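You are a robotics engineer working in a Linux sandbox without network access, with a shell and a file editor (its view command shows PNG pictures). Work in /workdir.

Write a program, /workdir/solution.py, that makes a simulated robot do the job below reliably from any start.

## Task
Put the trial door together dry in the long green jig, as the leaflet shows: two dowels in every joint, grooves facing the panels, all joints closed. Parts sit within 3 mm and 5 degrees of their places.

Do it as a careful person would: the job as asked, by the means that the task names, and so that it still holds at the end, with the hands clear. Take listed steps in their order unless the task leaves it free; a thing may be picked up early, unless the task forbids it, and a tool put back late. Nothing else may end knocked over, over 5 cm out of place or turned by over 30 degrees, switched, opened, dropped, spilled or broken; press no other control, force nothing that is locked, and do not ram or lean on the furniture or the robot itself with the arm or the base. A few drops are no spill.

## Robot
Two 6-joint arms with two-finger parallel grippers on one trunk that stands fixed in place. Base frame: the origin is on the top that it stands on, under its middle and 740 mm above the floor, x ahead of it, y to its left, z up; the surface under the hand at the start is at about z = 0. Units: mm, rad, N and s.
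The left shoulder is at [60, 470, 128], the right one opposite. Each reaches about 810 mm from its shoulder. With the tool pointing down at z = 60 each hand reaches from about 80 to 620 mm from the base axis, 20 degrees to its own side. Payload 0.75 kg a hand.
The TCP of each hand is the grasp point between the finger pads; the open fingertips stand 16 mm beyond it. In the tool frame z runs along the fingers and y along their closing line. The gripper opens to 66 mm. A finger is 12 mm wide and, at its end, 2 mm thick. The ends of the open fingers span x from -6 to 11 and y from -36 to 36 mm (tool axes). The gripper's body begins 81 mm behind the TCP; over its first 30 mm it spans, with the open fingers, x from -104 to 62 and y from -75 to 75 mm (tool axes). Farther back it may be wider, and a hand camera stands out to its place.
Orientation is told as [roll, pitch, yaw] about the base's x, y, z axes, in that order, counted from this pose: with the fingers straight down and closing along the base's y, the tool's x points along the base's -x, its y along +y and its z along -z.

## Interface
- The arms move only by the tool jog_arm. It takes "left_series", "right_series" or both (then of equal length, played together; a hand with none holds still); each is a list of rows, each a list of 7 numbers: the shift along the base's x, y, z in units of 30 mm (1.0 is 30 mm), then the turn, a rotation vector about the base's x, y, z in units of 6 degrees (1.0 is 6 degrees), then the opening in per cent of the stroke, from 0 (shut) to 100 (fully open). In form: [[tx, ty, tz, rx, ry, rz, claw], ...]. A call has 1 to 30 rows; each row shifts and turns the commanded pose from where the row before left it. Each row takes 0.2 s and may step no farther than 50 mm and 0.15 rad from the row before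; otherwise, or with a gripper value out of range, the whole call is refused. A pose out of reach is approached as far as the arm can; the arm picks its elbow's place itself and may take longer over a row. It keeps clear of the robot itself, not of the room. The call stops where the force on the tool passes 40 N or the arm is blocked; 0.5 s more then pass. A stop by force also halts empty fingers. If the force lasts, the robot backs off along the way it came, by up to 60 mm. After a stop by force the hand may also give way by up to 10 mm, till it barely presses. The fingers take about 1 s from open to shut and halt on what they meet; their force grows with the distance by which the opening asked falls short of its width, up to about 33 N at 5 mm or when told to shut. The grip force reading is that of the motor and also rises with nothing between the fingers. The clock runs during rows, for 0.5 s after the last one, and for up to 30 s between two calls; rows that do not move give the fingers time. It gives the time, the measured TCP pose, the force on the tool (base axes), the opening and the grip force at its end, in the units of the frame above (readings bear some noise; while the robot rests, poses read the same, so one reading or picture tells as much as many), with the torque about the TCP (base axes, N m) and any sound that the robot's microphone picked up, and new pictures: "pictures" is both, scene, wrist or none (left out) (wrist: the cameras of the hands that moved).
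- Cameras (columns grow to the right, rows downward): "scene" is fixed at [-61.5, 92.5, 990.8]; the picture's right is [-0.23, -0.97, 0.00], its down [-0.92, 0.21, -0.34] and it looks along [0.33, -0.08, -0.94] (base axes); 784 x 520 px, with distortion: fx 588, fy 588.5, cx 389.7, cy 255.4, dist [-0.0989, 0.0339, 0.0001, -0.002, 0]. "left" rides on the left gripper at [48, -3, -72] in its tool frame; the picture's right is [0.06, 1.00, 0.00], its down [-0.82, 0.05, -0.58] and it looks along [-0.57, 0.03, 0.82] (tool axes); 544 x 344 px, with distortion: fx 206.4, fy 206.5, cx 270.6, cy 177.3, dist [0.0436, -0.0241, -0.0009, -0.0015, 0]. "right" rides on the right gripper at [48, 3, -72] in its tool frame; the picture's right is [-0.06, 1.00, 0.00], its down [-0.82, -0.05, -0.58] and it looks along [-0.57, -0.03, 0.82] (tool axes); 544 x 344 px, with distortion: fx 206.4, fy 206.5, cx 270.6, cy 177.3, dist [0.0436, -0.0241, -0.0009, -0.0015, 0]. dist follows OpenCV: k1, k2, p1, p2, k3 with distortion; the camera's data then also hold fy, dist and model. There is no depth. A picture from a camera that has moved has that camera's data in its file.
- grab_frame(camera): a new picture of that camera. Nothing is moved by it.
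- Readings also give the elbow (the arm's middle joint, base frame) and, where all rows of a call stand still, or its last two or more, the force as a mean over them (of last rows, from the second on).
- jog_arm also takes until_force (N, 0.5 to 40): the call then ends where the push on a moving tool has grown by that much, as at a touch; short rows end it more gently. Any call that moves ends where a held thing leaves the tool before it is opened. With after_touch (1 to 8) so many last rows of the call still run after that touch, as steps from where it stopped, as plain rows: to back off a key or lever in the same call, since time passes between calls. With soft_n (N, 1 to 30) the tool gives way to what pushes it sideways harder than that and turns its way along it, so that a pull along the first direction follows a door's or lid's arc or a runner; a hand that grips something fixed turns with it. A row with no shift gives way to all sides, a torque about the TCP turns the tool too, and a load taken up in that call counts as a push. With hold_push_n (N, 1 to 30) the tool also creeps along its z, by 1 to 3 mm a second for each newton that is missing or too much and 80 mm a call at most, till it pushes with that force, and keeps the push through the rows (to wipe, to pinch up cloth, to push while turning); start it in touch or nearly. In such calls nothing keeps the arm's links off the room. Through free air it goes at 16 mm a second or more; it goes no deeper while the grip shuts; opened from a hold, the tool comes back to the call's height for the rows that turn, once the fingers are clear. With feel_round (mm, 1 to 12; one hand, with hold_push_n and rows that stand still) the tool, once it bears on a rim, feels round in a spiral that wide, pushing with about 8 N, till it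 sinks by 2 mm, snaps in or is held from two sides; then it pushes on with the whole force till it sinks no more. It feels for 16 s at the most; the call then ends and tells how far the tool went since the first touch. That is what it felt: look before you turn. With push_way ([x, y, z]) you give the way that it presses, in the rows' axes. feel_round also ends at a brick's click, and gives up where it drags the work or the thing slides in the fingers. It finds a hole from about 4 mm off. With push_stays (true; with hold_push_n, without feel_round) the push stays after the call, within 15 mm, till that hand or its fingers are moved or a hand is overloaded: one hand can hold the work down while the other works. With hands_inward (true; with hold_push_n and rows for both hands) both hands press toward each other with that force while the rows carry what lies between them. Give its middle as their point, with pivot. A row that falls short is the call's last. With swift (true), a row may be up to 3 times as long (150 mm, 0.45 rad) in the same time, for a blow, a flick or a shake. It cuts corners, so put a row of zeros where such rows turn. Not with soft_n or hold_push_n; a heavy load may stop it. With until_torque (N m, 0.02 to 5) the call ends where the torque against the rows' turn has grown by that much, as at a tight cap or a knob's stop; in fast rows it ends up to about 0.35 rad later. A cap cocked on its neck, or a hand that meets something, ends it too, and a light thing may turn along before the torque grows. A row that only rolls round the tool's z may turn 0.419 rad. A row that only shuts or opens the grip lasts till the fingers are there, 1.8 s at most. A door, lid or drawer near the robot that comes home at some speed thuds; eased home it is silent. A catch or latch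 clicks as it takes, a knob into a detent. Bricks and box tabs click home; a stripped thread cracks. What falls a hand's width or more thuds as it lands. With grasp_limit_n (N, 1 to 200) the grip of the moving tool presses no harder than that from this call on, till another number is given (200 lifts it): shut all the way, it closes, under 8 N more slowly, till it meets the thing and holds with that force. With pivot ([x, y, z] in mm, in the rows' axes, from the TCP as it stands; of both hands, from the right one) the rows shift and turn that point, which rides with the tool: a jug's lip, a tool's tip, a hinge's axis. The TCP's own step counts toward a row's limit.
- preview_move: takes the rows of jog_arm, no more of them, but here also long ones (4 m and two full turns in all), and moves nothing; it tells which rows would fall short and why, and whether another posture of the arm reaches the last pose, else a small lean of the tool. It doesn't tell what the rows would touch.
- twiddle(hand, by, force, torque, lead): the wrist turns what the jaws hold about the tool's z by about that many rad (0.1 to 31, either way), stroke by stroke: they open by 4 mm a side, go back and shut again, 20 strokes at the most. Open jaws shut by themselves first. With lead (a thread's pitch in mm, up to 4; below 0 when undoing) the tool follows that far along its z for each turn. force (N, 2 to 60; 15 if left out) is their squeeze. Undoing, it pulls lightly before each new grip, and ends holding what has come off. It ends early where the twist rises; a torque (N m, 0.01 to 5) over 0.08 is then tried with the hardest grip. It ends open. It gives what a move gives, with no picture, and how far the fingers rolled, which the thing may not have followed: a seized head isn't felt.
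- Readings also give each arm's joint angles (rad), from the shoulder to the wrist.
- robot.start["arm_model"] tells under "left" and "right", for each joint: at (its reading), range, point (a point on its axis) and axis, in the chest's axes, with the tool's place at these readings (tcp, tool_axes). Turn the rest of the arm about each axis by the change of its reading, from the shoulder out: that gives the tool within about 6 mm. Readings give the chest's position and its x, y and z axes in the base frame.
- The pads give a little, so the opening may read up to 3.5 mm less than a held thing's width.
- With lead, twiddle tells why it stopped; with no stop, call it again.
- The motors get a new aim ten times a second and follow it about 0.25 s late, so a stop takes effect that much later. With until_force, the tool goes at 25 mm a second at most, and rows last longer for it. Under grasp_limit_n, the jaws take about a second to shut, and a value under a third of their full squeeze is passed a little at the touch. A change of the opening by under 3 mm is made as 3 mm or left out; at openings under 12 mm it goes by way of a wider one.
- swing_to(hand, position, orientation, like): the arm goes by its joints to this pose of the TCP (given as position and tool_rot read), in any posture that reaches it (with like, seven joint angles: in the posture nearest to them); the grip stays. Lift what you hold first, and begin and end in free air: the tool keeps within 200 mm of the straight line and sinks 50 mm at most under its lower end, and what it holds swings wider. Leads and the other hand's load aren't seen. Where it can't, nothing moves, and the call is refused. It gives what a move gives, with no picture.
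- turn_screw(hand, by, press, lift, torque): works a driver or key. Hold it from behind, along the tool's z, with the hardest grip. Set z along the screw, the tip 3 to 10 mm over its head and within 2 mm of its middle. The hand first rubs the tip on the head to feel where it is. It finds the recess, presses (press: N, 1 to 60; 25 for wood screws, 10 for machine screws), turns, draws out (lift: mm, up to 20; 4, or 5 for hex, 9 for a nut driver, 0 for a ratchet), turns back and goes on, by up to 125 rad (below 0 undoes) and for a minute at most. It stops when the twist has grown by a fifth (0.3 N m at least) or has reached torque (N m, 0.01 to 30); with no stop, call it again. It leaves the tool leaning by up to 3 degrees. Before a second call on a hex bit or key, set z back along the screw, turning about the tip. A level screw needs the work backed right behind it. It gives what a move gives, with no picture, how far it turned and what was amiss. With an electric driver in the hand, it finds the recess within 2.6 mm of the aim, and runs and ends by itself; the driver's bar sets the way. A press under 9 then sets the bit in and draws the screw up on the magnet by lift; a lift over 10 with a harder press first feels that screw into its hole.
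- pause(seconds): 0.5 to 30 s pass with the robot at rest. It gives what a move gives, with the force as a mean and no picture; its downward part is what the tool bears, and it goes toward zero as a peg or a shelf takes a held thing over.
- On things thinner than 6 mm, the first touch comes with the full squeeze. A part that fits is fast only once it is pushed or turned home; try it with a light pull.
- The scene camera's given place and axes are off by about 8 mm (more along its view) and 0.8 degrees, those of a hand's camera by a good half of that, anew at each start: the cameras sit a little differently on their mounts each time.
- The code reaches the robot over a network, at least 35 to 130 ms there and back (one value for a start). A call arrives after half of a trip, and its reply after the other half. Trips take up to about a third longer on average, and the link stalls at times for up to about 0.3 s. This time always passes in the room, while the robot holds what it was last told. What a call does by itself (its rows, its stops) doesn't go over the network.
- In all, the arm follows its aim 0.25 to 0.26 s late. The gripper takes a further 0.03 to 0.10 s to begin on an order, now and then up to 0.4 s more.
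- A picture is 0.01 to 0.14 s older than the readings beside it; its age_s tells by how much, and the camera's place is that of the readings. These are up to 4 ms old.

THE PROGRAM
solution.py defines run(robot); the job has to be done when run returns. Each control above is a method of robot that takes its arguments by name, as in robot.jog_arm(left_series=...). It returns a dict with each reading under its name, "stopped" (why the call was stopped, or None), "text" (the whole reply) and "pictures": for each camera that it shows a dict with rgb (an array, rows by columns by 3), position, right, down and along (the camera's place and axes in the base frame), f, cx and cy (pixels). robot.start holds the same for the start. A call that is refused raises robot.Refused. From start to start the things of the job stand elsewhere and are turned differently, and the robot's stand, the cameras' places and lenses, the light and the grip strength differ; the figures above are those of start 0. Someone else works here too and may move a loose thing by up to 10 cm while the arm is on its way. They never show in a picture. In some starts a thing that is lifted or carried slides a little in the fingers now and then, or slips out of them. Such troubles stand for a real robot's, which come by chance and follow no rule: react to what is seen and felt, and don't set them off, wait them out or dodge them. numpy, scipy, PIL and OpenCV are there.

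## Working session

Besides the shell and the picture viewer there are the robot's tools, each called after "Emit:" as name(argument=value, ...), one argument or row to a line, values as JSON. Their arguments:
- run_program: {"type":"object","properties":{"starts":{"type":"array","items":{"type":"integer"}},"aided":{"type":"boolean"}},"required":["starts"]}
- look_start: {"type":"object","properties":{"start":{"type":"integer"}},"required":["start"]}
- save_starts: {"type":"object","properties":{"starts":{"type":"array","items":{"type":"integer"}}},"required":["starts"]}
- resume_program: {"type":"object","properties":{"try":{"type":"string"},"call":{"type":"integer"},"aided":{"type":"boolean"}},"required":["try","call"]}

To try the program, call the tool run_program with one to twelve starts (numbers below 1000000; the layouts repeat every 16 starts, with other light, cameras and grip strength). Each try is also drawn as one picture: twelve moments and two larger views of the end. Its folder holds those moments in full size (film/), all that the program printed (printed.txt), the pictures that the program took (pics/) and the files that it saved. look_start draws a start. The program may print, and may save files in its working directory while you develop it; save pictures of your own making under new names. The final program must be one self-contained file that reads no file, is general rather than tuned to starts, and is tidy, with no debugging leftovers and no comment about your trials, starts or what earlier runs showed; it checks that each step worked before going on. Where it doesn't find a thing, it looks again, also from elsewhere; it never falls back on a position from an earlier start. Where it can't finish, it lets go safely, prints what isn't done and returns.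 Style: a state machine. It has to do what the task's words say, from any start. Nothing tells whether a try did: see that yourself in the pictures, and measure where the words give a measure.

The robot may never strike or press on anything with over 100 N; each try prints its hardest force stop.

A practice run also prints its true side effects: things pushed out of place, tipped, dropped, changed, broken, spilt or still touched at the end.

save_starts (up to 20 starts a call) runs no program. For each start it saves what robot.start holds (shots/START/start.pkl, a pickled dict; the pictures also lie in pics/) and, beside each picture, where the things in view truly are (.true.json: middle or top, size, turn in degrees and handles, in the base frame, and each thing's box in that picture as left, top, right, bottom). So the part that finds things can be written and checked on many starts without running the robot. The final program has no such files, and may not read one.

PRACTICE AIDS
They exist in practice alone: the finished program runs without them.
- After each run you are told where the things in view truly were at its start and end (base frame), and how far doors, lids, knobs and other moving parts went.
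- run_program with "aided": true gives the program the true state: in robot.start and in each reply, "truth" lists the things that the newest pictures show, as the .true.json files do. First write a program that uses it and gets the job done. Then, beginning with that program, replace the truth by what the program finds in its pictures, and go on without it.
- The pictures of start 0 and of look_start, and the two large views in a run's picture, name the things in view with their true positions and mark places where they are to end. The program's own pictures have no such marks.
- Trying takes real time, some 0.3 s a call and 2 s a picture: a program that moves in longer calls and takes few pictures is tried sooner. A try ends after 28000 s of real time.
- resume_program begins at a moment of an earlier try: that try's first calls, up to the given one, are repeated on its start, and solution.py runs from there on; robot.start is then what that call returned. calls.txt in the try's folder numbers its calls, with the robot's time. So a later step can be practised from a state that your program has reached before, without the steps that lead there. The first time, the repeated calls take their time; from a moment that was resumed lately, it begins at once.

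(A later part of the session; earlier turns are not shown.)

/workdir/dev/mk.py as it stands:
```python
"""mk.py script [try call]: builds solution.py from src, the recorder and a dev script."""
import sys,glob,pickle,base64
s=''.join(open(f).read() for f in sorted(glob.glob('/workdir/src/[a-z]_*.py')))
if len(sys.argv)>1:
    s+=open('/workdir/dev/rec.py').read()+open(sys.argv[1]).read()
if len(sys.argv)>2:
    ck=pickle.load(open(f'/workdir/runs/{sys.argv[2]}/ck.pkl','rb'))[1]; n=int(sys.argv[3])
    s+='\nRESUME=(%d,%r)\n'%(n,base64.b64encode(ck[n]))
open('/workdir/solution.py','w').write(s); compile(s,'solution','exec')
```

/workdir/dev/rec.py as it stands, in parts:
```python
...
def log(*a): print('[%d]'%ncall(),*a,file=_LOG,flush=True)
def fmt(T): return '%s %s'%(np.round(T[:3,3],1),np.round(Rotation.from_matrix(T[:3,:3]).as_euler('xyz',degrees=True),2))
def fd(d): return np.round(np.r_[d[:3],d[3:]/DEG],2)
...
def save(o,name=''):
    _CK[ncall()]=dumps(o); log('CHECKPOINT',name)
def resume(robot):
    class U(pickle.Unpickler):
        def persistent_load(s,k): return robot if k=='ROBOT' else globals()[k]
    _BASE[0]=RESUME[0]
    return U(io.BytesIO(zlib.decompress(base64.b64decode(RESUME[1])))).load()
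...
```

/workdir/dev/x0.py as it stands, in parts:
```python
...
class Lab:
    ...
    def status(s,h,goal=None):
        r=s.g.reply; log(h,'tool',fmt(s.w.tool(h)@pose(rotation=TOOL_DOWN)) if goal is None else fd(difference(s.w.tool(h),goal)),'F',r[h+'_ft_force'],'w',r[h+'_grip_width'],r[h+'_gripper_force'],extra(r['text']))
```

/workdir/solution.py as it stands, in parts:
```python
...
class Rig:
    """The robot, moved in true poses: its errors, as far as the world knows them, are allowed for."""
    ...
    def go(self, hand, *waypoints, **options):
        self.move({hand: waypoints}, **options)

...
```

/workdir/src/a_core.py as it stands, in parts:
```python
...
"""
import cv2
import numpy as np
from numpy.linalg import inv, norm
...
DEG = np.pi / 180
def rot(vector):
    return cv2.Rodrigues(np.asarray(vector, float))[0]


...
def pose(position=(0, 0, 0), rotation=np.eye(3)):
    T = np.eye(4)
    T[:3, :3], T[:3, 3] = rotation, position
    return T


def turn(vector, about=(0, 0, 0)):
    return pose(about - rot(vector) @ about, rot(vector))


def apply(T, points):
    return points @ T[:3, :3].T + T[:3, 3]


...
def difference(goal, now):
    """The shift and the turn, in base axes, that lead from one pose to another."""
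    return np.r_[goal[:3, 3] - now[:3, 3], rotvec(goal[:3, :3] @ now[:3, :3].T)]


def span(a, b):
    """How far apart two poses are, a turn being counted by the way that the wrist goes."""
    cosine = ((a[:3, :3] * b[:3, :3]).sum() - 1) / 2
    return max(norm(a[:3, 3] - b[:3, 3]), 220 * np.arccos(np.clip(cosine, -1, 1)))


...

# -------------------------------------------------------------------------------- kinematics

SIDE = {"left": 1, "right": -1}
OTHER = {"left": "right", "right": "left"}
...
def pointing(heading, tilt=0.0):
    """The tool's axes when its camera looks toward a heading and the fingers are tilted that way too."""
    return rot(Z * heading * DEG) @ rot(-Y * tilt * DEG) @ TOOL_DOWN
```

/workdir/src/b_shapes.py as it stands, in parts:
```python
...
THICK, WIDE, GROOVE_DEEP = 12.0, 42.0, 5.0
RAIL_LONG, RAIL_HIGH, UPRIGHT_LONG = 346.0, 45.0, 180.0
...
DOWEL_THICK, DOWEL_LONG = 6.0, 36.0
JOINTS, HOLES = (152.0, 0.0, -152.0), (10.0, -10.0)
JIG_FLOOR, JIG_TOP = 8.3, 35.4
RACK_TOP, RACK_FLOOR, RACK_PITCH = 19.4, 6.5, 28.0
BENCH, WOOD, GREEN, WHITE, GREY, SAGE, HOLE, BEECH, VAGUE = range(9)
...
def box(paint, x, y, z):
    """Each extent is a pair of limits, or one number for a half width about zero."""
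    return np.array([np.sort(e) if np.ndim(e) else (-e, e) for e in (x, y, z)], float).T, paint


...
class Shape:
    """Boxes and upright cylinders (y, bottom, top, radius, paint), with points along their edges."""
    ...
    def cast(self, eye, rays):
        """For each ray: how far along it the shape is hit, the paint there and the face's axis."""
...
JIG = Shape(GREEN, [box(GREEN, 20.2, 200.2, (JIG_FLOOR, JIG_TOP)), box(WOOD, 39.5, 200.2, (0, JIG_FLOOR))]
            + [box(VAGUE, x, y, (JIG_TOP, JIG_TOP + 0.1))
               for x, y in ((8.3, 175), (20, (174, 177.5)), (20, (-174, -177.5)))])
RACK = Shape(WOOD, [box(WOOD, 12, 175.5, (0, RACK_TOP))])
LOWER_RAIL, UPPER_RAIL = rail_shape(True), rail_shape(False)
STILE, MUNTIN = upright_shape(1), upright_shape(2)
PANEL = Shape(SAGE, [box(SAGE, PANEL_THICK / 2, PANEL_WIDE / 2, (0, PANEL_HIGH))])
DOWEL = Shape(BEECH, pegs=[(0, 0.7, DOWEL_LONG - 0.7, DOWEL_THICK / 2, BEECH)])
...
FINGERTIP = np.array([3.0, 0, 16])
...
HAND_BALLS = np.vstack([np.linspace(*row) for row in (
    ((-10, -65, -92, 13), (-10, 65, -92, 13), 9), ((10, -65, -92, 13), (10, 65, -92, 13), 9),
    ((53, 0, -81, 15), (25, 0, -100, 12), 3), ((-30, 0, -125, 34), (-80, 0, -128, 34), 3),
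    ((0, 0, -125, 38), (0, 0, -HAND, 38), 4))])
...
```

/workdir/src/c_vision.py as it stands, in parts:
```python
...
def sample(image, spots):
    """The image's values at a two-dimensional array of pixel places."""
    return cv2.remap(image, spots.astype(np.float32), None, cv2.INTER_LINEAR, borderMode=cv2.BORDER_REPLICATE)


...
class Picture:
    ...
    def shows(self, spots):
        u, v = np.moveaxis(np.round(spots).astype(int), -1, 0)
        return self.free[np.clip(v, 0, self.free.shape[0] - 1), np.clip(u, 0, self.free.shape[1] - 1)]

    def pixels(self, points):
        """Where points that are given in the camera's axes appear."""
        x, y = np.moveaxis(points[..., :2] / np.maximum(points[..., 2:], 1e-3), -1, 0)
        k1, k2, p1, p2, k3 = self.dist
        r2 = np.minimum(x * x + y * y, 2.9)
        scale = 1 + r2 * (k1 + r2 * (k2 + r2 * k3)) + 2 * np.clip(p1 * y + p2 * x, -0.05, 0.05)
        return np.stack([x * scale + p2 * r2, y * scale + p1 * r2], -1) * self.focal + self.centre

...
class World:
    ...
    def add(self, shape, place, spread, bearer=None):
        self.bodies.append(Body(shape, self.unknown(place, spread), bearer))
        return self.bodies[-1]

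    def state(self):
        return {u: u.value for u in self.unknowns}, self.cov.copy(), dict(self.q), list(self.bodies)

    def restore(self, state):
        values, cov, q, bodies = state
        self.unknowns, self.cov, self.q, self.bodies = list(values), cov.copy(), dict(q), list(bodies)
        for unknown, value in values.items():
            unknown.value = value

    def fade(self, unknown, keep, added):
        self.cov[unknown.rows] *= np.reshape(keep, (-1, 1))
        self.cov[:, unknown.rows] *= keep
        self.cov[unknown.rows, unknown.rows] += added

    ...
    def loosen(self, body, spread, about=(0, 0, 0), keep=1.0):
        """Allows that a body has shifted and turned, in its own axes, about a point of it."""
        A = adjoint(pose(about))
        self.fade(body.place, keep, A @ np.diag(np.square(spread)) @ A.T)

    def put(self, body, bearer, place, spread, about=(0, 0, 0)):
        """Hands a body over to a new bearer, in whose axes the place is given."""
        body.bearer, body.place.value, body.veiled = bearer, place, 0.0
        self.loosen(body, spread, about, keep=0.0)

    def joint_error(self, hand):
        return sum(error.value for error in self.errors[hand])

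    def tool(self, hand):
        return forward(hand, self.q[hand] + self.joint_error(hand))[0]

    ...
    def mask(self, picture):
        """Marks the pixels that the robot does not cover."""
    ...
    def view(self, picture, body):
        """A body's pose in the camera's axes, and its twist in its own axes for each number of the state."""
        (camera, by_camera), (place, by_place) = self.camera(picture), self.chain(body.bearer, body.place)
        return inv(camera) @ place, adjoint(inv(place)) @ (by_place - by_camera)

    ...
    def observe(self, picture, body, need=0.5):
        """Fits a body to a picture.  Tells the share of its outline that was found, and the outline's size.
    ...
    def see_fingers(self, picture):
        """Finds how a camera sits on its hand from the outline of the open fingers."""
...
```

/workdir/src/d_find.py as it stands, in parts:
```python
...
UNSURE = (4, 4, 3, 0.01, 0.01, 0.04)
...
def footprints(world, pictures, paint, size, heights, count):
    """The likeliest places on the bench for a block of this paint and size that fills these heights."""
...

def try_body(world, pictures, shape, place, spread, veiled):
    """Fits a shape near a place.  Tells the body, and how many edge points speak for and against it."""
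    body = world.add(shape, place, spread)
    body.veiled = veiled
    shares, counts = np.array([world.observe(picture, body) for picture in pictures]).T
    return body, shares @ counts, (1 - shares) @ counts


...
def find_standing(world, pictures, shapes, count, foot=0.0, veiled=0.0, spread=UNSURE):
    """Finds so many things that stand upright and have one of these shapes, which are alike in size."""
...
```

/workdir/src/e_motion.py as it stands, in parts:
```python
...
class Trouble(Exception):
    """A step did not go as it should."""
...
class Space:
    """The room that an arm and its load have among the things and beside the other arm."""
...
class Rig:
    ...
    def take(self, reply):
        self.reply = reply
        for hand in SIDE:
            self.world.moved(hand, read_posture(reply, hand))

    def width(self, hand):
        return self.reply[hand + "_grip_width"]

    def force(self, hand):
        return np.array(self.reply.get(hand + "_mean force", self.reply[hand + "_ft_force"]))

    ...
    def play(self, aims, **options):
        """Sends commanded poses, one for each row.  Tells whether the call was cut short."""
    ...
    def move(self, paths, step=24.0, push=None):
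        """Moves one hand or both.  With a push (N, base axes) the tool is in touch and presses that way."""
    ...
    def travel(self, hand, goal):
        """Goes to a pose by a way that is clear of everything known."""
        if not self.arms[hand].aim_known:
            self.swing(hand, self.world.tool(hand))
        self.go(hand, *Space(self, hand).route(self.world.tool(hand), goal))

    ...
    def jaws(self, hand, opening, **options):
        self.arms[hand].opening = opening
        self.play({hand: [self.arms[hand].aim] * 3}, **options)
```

```bash
cd /workdir && python3 - <<'E'
p='/workdir/src/d_find.py'; s=open(p).read()
a=s.index("def try_body")
s=s[:a]+'''def find_standing(world, pictures, shape, count, foot=0.0, veiled=0.0, spread=UNSURE):
    """Adds up to so many things of a shape to the world, those that the pictures bear out best."""
    def fit(place):
        body = world.add(shape, place @ pose(foot * Z), spread)
        body.veiled = veiled
        shares, counts = np.array([world.observe(picture, body) for picture in pictures]).T
        return body, (2 * shares - 1) @ counts

    heights, before, scores = np.linspace(max(veiled, 0.4 * shape.size[2]), foot + shape.size[2] - 3, 3), world.state(), []
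    places = footprints(world, pictures, shape.paint, shape.footprint, heights, count + 3)
    for place in places:
        scores.append(fit(place)[1])
        world.restore(before)
    log('find', shape.size, [(p[:2, 3], int(x)) for p, x in zip(places, scores)])
    return [fit(places[i])[0] for i in np.argsort(scores)[::-1][:count] if scores[i] > 8]


def shade(world, pictures, body, points, beside):
    """How bright points of a body are against others beside them, in the near view where they are darkest."""
    ratios = [1.0]
    for picture in pictures:
        seen = apply(world.view(picture, body)[0], np.array([*points, *beside], float))
        spots = picture.pixels(seen)
        if picture.hand and picture.shows(spots).all() and 20 < seen[:, 2].max() < 330:
            light = sample(picture.sharp, spots[None])[0].mean(1) + 5
            ratios.append(light[:len(points)].mean() / light[len(points):].mean())
    return min(ratios)

'''
open(p,'w').write(s)
p='/workdir/src/b_shapes.py'; s=open(p).read()
s=s.replace("PANEL = Shape(","ANY_UPRIGHT = Shape(WHITE, [box(WHITE, THICK / 2, WIDE / 2, (0, UPRIGHT_LONG))], STILE.pegs)\nPANEL = Shape(")
s=s.replace("JIG_FLOOR, JIG_TOP =","RAIL_BORE, UPRIGHT_BORE = 16.0, 20.0\nJIG_FLOOR, JIG_TOP =")
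open(p,'w').write(s)
E
cat > src/f_job.py <<'E'

# ----------------------------------------------------------------------------------- the job

HALF_TURN = pose(rotation=rot(Z * np.pi))
HOME = {hand: pose((340, 460 * side, 300), pointing(-45 * side)) for hand, side in SIDE.items()}

# Where the left hand looks round from, counted from the jig's middle, with heading and tilt.  The right mirrors it.
OUTLOOKS = (((-40, 170, 260), 0, 0), ((60, 290, 290), -90, 0), ((-10, 170, 270), 50, 0), ((-80, 130, 140), 0, 20),
            ((-30, 150, 120), -70, 0), ((0, 170, 200), -90, 30), ((110, 190, 260), -20, 0))


def raised(T, height):
    return pose(height * Z) @ T


class Piece:
    """A place in the door: what goes there, on which piece it sits and where, and which hand puts it there."""

    def __init__(self, name, shape, hand, support, seat, sideways=False):
        self.name, self.shape, self.hand, self.support, self.seat = name, shape, hand, support, seat
        self.sideways = sideways  # it is first slid to the right, so that a groove takes a panel's edge
        self.body, self.done = None, False
        self.entry = {LOWER_RAIL: JIG_TOP - JIG_FLOOR, PANEL: GROOVE_DEEP, UPPER_RAIL: DOWEL_LONG - UPRIGHT_BORE,
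                      DOWEL: support and support.shape.size[2] - seat[2, 3]}.get(shape, DOWEL_LONG - RAIL_BORE)


def leaflet(jig, middle_hand):
    """The pieces in the leaflet's order.  Uprights and panels, whose order is free, go from right to left."""
    rail = Piece("bottom rail", LOWER_RAIL, "left", jig, pose(JIG_FLOOR * Z))
    groove = RAIL_HIGH - GROOVE_DEEP
    filling = [Piece("right stile", STILE, "left", rail, pose((0, JOINTS[2], RAIL_HIGH))),
               Piece("right panel", PANEL, "right", rail, pose((0, JOINTS[2] / 2, groove)), True),
               Piece("muntin", MUNTIN, "left", rail, pose((0, JOINTS[1], RAIL_HIGH)), True),
               Piece("left panel", PANEL, "left", rail, pose((0, JOINTS[0] / 2, groove)), True),
               Piece("left stile", STILE, "left", rail, pose((0, JOINTS[0], RAIL_HIGH)) @ HALF_TURN, True)]
    lower, upper = [], []
    for upright, hand in zip(filling[::-2], ("left", middle_hand, "right")):
        for y in sorted(HOLES, reverse=hand == "right"):
            bore = pose(upright.seat[:3, 3] + y * Y)
            lower.append(Piece("dowel under the " + upright.name, DOWEL, hand, rail, raised(bore, -RAIL_BORE)))
            upper.append(Piece("dowel in the " + upright.name, DOWEL, hand, upright,
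                               inv(upright.seat) @ raised(bore, UPRIGHT_LONG - UPRIGHT_BORE)))
    top = Piece("top rail", UPPER_RAIL, "right", rail, pose((RAIL_HIGH + UPRIGHT_LONG) * Z))
    return [rail, *lower, *filling, *upper, top]


class Job:
    """The state machine.  Each state is a method that returns the name of the next one."""

    def __init__(self, robot):
        self.rig = Rig(robot)
        self.world = self.rig.world
        self.state, self.pieces, self.watched = "survey", [], {}
        self.jig = self.rack = self.piece = self.part = self.hand = self.grip = None

    def run(self):
        while self.state:
            save(self, '%s %s t=%.0f' % (self.state, self.piece and self.piece.name, self.rig.reply['time_s']))
            self.state = getattr(self, self.state)()

    # -- looking

    def look(self, cameras, *bodies):
        """Takes pictures and fits the fixed things and these bodies.  Tells the share found of the last one."""
        found = []
        for camera in cameras:
            picture = self.rig.picture(camera)
            fits = [self.world.observe(picture, body) for body in dict.fromkeys((self.jig, self.rack, *bodies))]
            found.append(fits[-1])
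            log('  look', camera, ' '.join('%.2f/%d' % x for x in fits)); save(self)
        shares, counts = np.array(found).T
        return shares @ counts / max(counts.sum(), 1)

    def watch(self, hand, target, other_poses):
        """Puts a hand's camera where it sees a point from the front, out of the other arm's way."""
        world, side = self.world, SIDE[hand]
        space = Space(self.rig, hand, other_poses=[world.tool(OTHER[hand]), *other_poses], opening=66.0)
        last, there = self.watched.get(hand, (np.inf, None))
        if norm(target - last) < 30 and span(world.tool(hand), there) < 15 and space.room(there) > 10:
            return
        views = product((180, 210, 250, 300, 360), (45, 33, 57, 22, 70, 12), (72, 60, 82, 48), (12, 34))
        for distance, swing, slant, dip in sorted(views, key=lambda v: v[0] + 2 * abs(v[1] - 45) + 2 * abs(v[2] - 72)):
            heading = (swing - 90) * side
            sight, axes = pointing(heading, slant)[:, 2] * distance, pointing(heading, slant - dip)
            T = pose(target - sight - axes @ world.mount[hand].value[:3, 3], axes)
            if space.room(T, 5) > 20 and world.cast(target - sight, sight[None])[0][0] > 1 - 45 / distance:
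                log('  watch', hand, distance, swing, slant, dip)
                self.rig.arms[hand].opening, self.watched[hand] = 66.0, (target, T)
                return self.rig.travel(hand, T)
        raise Trouble("there is no place to watch from")

    def make_way(self, hand, poses):
        """Sends the other arm home if it is in the way of these poses."""
        other = OTHER[hand]
        if Space(self.rig, other, floor=0.0, ignore=self.world.bodies, other_poses=poses).room(self.world.tool(other)) < 15:
            self.rig.travel(other, HOME[other])

    # -- the piece in hand

    def seat(self, piece=None):
        piece = piece or self.piece
        return self.world.place(piece.support.body) @ piece.seat

    def hover(self, gap):
        """The part's pose at a gap from where it first meets the door."""
        piece = self.piece
        if not piece.sideways:
            return self.seat() @ pose((piece.entry + gap) * Z)
        return self.seat() @ pose((0, gap + 4, 25)) @ turn(2.5 * DEG * X, self.lip())

    def lip(self):
        """The point of the part that first meets the door."""
        if not self.piece.sideways:
            return 0 * Z
        return np.array([0, -self.piece.shape.size[1] / 2, UPRIGHT_LONG - 22])

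    def neighbours(self):
        """The seated bodies round the present piece's place, from the bottom up."""
        y = self.seat()[1, 3]
        near = [p.body for p in self.pieces if p.done and p is not self.piece and
                abs(self.seat(p)[1, 3] - y) < (p.shape.size[1] + self.piece.shape.size[1]) / 2 + 20]
        return [b for b in near if b.shape is not DOWEL or self.piece.shape is not DOWEL]

    def miss(self, goal, point):
        """By how much a point of the part, and its axes, are off a pose, in the jig's axes."""
        off = difference(self.world.place(self.part) @ pose(point), goal @ pose(point))
        return (off.reshape(2, 3) @ self.world.place(self.jig)[:3, :3]).ravel()

    def bring(self, *places, **options):
        self.rig.go(self.hand, *(place @ inv(self.part.place.value) for place in places), **options)

    def look_at_load(self, cameras, slack=1.0):
        if abs(self.rig.width(self.hand) - self.part.shape.size[0] + 1) > 2.2:
            raise Trouble("the part has left the hand")
        pinch = apply(inv(self.part.place.value), FINGERTIP - 4 * Z)
        self.world.loosen(self.part, np.multiply(slack, (0.02, 0.1, 0.1, 0.003, 0.001, 0.0005)), pinch)
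        if self.pieces[0].done:
            self.world.loosen(self.pieces[0].body, np.multiply(slack, (0.03, 0.1, 0.02, 1e-4, 0.001, 1e-4)), 15 * Z)
        return self.look(cameras, *self.neighbours(), self.part)

    def choose_grip(self, hand, sources, places, other_poses=()):
        """A pose of the tool in the part's axes that suits one of its sources and all of its later places."""
        shape, side = self.piece.shape, SIDE[hand]
        spaces = [Space(self.rig, hand, 5.0, [self.part], others, shape.size[0] + 16)
                  for others in ([HOME[OTHER[hand]]], other_poses or [HOME[OTHER[hand]]])]
        facing = pose(rotation=places[-1][:3, :3].T @ self.world.place(self.jig)[:3, :3])
        facing = HALF_TURN if facing[0, 0] < 0 else np.eye(4)
        depths = {DOWEL: (9,), LOWER_RAIL: (13,)}.get(shape, (20, 12))
        offsets = [y for y in (0, 5, -5, 15, 30, 45) if abs(y) < max(shape.size[1] / 2 - 12, 1)]
        best, least = None, np.inf
        for depth, offset, tilt in product(depths, offsets, range(0, 65, 5)):
            cost = tilt + abs(offset) - depth
            tip = pose((0, offset * side, shape.size[2] - depth), pointing(-90 * side, tilt))
            grip = facing @ tip @ pose(-FINGERTIP + 3 * np.tan(tilt * DEG) * X * (shape is not DOWEL) * 0)
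            outside = np.abs(apply(grip, HAND_BALLS[:, :3]) - shape.limits.mean(0)) - shape.size / 2
            if cost >= least or (norm(np.maximum(outside, 0), axis=1) < HAND_BALLS[:, 3] + 3).any():
                continue
            later = min(spaces[1].room(place @ grip, 7) for place in places)
            for source in sources:
                room = min(later, *(spaces[0].room(raised(source @ grip, up), 4) for up in (0, 25, 50)))
                if room > -3 and cost + 4 * max(5 - room, 0) < least:
                    best, least = (source, grip), cost + 4 * max(5 - room, 0)
                    log('  grip', hand, depth, offset, tilt, round(room, 1))
        if best is None:
            raise Trouble("there is no way to grip the part")
        return best

    # -- states

    def survey(self):
        rig, world = self.rig, self.world
        for hand in SIDE:
            if world.tool(hand)[2, 3] < 280:
                rig.play({hand: [raised(rig.arms[hand].aim, up) for up in (20, 40, 60)]})
            rig.swing(hand, pose((400, 470 * SIDE[hand], 300), pointing(0)) if hand == "left" else pose((330, -560, 300), pointing(0)))
        pictures = [rig.picture("scene")]
        self.jig, self.rack = (find_standing(world, pictures, shape, 1, spread=(10, 30, 1.5, 0.002, 0.002, 0.05))[0]
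                               for shape in (JIG, RACK))
        for body in (self.jig, self.rack):
            if world.place(body)[0, 0] < 0:
                world.turn_about(body)
        middle = world.place(self.jig)[:3, 3] * (1, 1, 0)
        for place, heading, tilt in OUTLOOKS:
            rig.move({hand: [pose(middle + np.multiply(place, (1, side, 1)), pointing(heading * side, tilt))]
                      for hand, side in SIDE.items()})
            for hand in SIDE:
                pictures.append(rig.picture(hand))
                if len(pictures) <= 3:
                    world.see_fingers(pictures[-1])
                    world.mask(pictures[-1])
                fits = [world.observe(pictures[-1], body) for body in (self.jig, self.rack)]
                log('  look', hand, ' '.join('%.2f/%d' % x for x in fits))
        pictures = [world.mask(pictures[i]) for i in (3, 4, 5, 6, 1, 2, 13, 14, 9, 10)]
        rails = find_standing(world, pictures, UPPER_RAIL, 2, 2, 22)
        uprights = find_standing(world, pictures, ANY_UPRIGHT, 3, 6, 36)
        panels = find_standing(world, pictures, PANEL, 2, 6, 36, (4, 4, 3, 0.01, 0.02, 0.04))
        floor = RAIL_HIGH - GROOVE_DEEP
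        bores = [min(shade(world, pictures, rail, [(0, y + d, floor) for d in HOLES], [(0, y, floor)]) for y in JOINTS)
                 for rail in rails]
        rails[int(np.argmin(bores))].shape = LOWER_RAIL
        ends = np.array([[shade(world, pictures, body, [(0, y, UPRIGHT_LONG)], [(0, 0, UPRIGHT_LONG)])
                          for y in (18, -18)] for body in uprights])
        log('bores', bores, 'ends', ends.tolist())
        for body, (ahead, behind) in zip(uprights, ends):
            body.shape = MUNTIN if max(ahead, behind) == ends.max(1).min() else STILE
            if behind < ahead:
                world.turn_about(body)
        rig.take(rig.reply)
        log('jig', fmt(world.place(self.jig)), [world.errors[h][0].value / DEG for h in SIDE])
        log('\n'.join('%s %s' % (b.shape.size, fmt(inv(world.place(self.jig)) @ world.place(b))) for b in world.bodies[1:]))
        for y in (np.arange(12) - 5.5) * RACK_PITCH:
            world.add(DOWEL, pose((0, y, RACK_FLOOR)), (0.1, 0.1, 0.3, 0.005, 0.005, 1e-4), self.rack)
        jig = Piece("jig", JIG, None, None, np.eye(4))
        jig.body = self.jig
        self.pieces = leaflet(jig, "left" if middle[1] > 0 else "right")
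        return "choose"

    def choose(self):
        """Picks the next piece, a part for it, and the way to grip that part."""
        world = self.world
        self.piece = piece = next((p for p in self.pieces if not p.done), None)
        if piece is None:
            return "finish"
        spare = [b for b in world.bodies if b.shape is piece.shape and b.bearer in (None, self.rack)]
        self.part = max(spare, key=lambda b: world.place(b)[:3, 1] @ self.seat()[:3, 1] if piece.shape is STILE else
                        world.place(b)[1, 3] * (SIDE[piece.hand] if piece.shape is DOWEL else 1))
        source, places = world.place(self.part), [self.hover(18), self.seat()]
        sources = [source] + [source @ HALF_TURN] * (piece.shape is not STILE)
        try:
            self.hand, self.meeting = piece.hand, None
            source, self.grip = self.choose_grip(self.hand, sources, places)
        except Trouble:
            place = pose((-110, 20 - self.seat()[1, 3], 15)) @ self.seat()
            self.hand, self.meeting = OTHER[piece.hand], self.choose_grip(piece.hand, [place], places)
            source, self.grip = self.choose_grip(self.hand, sources, [place],
                                                 [raised(place @ self.meeting[1], up) for up in (0, 40)])
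        if source is not sources[0]:
            world.turn_about(self.part)
        return "reach"

    def reach(self):
        """Brings the open hand over the part and looks at it from close by."""
        rig, world, hand, part = self.rig, self.world, self.hand, self.part
        self.make_way(hand, [raised(world.place(part) @ self.grip, up) for up in (0, 60)] + [self.hover(18) @ self.grip])
        rig.arms[hand].opening = part.shape.size[0] + 16
        rig.travel(hand, raised(world.place(part) @ self.grip, 45))
        if part.bearer is None:
            world.loosen(part, (1, 1, 0.3, 0.002, 0.004, 0.005))
        self.look([hand], part)
        return "grasp"

    def close_on(self, hand, grip):
        rig, world, part = self.rig, self.world, self.part
        for _ in range(3):
            rig.go(hand, world.place(part) @ grip, step=8)
            off = difference(world.tool(hand), world.place(part) @ grip)[:3]
            log('  grasp off', off)
            if norm(off) < 1.6:
                break
        place = inv(world.tool(hand)) @ world.place(part)
        rig.jaws(hand, 0.0)
        log('  width', rig.width(hand), rig.reply[hand + '_gripper_force'], fmt(place))
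        if abs(rig.width(hand) - part.shape.size[0] + 1) > 2.2:
            raise Trouble("the fingers did not close on the part")
        place = inv(world.tool(hand)) @ world.place(part)
        pinch = apply(inv(place), FINGERTIP - 4 * Z) * (0, 1, 1)
        place = turn(np.cross(place[:3, 0], Y * np.sign(place[1, 0])), apply(place, pinch)) @ place
        place[1, 3] -= apply(place, pinch)[1]
        world.put(part, hand, place, (0.3, 0.4, 0.4, 0.01, 0.01, 0.008), pinch)

    def grasp(self):
        rig, world, hand = self.rig, self.world, self.hand
        self.close_on(hand, self.grip)
        start = world.tool(hand)
        rig.go(hand, raised(start, 36), step=6)
        log('  lifted', fd(difference(world.tool(hand), start)), rig.force(hand))
        rig.go(hand, raised(start, 55))
        self.look_at_load([hand], 4)
        log('  held', fd(difference(self.grip @ self.part.place.value, np.eye(4))))
        return "hand_over" if self.meeting else "carry"

    def hand_over(self):
        rig, world, giver, taker = self.rig, self.world, self.hand, OTHER[self.hand]
        place, grip = self.meeting
        self.make_way(giver, [place @ self.grip])
        rig.travel(giver, place @ inv(self.part.place.value))
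        self.watch(taker, apply(place, self.part.shape.size[2] * 0.8 * Z), [])
        self.look_at_load([taker, giver], 4)
        rig.arms[taker].opening = self.part.shape.size[0] + 16
        rig.travel(taker, raised(world.place(self.part) @ grip, 40))
        self.look_at_load([taker])
        self.close_on(taker, grip)
        self.hand, self.grip, self.meeting = taker, grip, None
        rig.jaws(giver, self.part.shape.size[0] + 24)
        rig.go(giver, world.tool(giver) @ pose(-45 * Z), step=12)
        return "carry"

    def carry(self):
        hold = inv(self.part.place.value)
        poses = [self.hover(18) @ hold, self.seat() @ hold]
        self.make_way(self.hand, poses)
        self.rig.travel(self.hand, poses[0])
        self.watch(OTHER[self.hand], apply(self.hover(0), self.lip() * (1, 1, 0.4)), poses)
        self.look_at_load([OTHER[self.hand], self.hand], 4)
        log('  held', fd(difference(self.grip @ self.part.place.value, np.eye(4))))
        return "align"

    def settle(self, goal, point, limits):
        """Moves the part till it is seen within limits of a pose, which is reckoned anew after each look."""
        for attempt in range(7):
            self.bring(goal(), step=4)
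            self.look_at_load([OTHER[self.hand], self.hand])
            off = self.miss(goal(), point)
            log('  align', fd(off))
            if (np.abs(off) < np.multiply(limits, 1 + 0.15 * attempt)).all():
                return
        raise Trouble("the part cannot be brought into line")

    def align(self):
        size = self.piece.shape.size
        self.settle(lambda: self.hover(3), self.lip(),
                    (0.45, 1.5 if self.piece.sideways else 0.6, 2.5, 5 / size[1], 4 / size[2], 1.6 / size[1]))
        return "slide" if self.piece.sideways else "lower"

    def slide(self):
        """Slides the part's upper end onto its neighbour, then swings the lower end in."""
        self.bring(self.hover(-4), step=1.5)
        log('  slid', fd(self.miss(self.hover(-4), self.lip())), self.rig.force(self.hand))
        self.look_at_load([OTHER[self.hand], self.hand], 3)
        log('  slid', fd(self.miss(self.hover(-4), self.lip())))
        self.bring(self.seat() @ pose(24 * Z), step=1.5)
        self.look_at_load([OTHER[self.hand], self.hand], 3)
        log('  swung', fd(self.miss(self.seat() @ pose(24 * Z), 0 * Z)), self.rig.force(self.hand))
        self.settle(lambda: self.seat() @ pose(23 * Z), 0 * Z, (1.0, 0.7, 2.5, 0.01, 0.02, 0.03))
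        return "lower"

    def lower(self):
        """Lowers the part onto its seat, pushing harder as long as it makes no way."""
        push, height = 0.0, self.miss(self.seat(), 0 * Z)[2]
        while push <= 16:
            self.bring(self.seat() @ pose(max(height - 5, -1) * Z), step=2, push=-push * Z)
            before, height = height, self.miss(self.seat(), 0 * Z)[2]
            log('  lower', push, fd(self.miss(self.seat(), 0 * Z)), self.rig.force(self.hand))
            push += 4 * (before - height < 2.5)
            if push > 8 and height > self.piece.entry - 3:
                self.look_at_load([OTHER[self.hand], self.hand], 3)
                raise Trouble("the part does not go in")
        self.look_at_load([OTHER[self.hand], self.hand], 5)
        log('  lowered', fd(self.miss(self.seat(), 0 * Z)))
        return "release"

    def release(self):
        rig, world, hand, piece = self.rig, self.world, self.hand, self.piece
        height = max(self.miss(self.seat(), 0 * Z)[2], 0)
        rig.go(hand, world.tool(hand), push=0 * Z)
        log('  eased', fd(self.miss(self.seat(), 0 * Z)), rig.force(hand))
        rig.jaws(hand, piece.shape.size[0] + 14)
        log('  opened', fd(self.miss(self.seat(), 0 * Z)), rig.force(hand))
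        world.put(self.part, piece.support.body, piece.seat @ pose(height * Z), (0.2, 0.2 if piece.shape in (DOWEL, STILE, MUNTIN) else 0.8, 1.5, 0.004, 0.006, 0.002))
        rig.go(hand, raised(world.tool(hand), 40), step=10)
        piece.body = self.part
        self.look([OTHER[hand], hand], *self.neighbours(), self.part)
        log('  RESULT', piece.name, fd(self.miss(self.seat(), 0 * Z)))
        piece.done = True
        return "choose"

    def finish(self):
        for hand in SIDE:
            self.rig.travel(hand, HOME[hand])


def run(robot):
    Job(robot).run()
E
python3 - <<'E'
p='/workdir/src/c_vision.py'; s=open(p).read()
s=s.replace('''    def joint_error(self''','''    def turn_about(self, body):
        """Gives a body the axes of its twin that is turned half round."""
        body.place.value = body.place.value @ HALF_TURN
        self.fade(body.place, np.array([-1.0, -1, 1, -1, -1, 1]), 0.0)

    def joint_error(self''')
open(p,'w').write(s)
p='/workdir/src/a_core.py'; s=open(p).read()
s=s.replace("import cv2\n","from itertools import product\n\nimport cv2\n")
s=s.replace('''

# -------------------------------------------------------------------------------- kinematics''','''

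def raised(T, height):
    return pose(height * Z) @ T


HALF_TURN = turn(Z * np.pi)

# -------------------------------------------------------------------------------- kinematics''')
open(p,'w').write(s)
p='/workdir/src/f_job.py'; s=open(p).read()
s=s.replace("HALF_TURN = pose(rotation=rot(Z * np.pi))\n","").replace('''def raised(T, height):
    return pose(height * Z) @ T


''','')
open(p,'w').write(s)
E
cat > dev/go.py <<'E'
@recorded
def run(robot):
    if 'RESUME' in globals():
        job=resume(robot)
        if 'time_s' in robot.start: job.rig.take(robot.start)
    else: job=Job(robot)
    try: job.run()
    finally:
        print('state',job.state,job.piece and job.piece.name,'done',sum(p.done for p in job.pieces))
E
python3 dev/mk.py dev/go.py
```

```text
(no output)
```

Emit:
run_program(
  starts=[0,1,7],
)

```text
start 0: the program ran to its end; ended at 52 s after 33 calls; force stops 1, the hardest at 49 N; side effects: door stile is still touched; door mid rail is still touched; picture: runs/015_start0/film.png
truly, at the start (base frame, mm): 
truly, at the end (base frame, mm): 
state carry bottom rail done 0
^^^^^^^^^^^^^^^^^^^^^^^^^^^^^^^^^^^^^^^^^^^^^^^^^^
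  File "solution.py", line 941, in go
    self.move({hand: waypoints}, **options)
    ~~~~~~~~~^^^^^^^^^^^^^^^^^^^^^^^^^^^^^^
  File "solution.py", line 929, in move
    raise Trouble("a move was cut short")
<run_path>.Trouble: a move was cut short

start 1: the program ran to its end; ended at 383 s after 320 calls; force stops 0; side effects: door rail is still touched; picture: runs/015_start1/film.png
truly, at the start (base frame, mm): 
truly, at the end (base frame, mm): 
state align right stile done 7
e[1], 4 / size[2], 1.6 / size[1]))
                ^^^^^^^^^^^^^^^^^^^^^^^^^^^^^^^^^^^^^^^^^^^^^^^^^^^^^^^^^^^^^^^^^^^^^^^^^^^^^^^^^^^^^^^^^^
  File "solution.py", line 1259, in settle
    raise Trouble("the part cannot be brought into line")
<run_path>.Trouble: the part cannot be brought into line

start 7: the program ran to its end; ended at 108 s after 75 calls; force stops 0; side effects: door dowel is still touched; picture: runs/015_start7/film.png
truly, at the start (base frame, mm): 
truly, at the end (base frame, mm): 
state grasp dowel under the left stile done 1
~~~~~~~~~~~~~~~~~~~~~~~^^
  File "solution.py", line 1215, in grasp
    self.close_on(hand, self.grip)
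    ~~~~~~~~~~~~~^^^^^^^^^^^^^^^^^
  File "solution.py", line 1206, in close_on
    raise Trouble("the fingers did not close on the part")
<run_path>.Trouble: the fingers did not close on the part
```

```bash
cd /workdir && ls src dev && wc -l src/*.py
```

```text
dev:
dbg.py
e1.py
e2.py
e3.py
e4.py
f1.py
f2.py
go.py
jt.py
kin0.py
lg
lib0.py
mk.py
model0.py
mont.py
ov.py
rec.py
sh.py
t_find.py
util.py
vis0.py
x0.py
x1.py

src:
a_core.py
b_shapes.py
c_vision.py
d_find.py
e_motion.py
f_job.py
  146 src/a_core.py
  155 src/b_shapes.py
  364 src/c_vision.py
   78 src/d_find.py
  204 src/e_motion.py
  368 src/f_job.py
 1315 total
```

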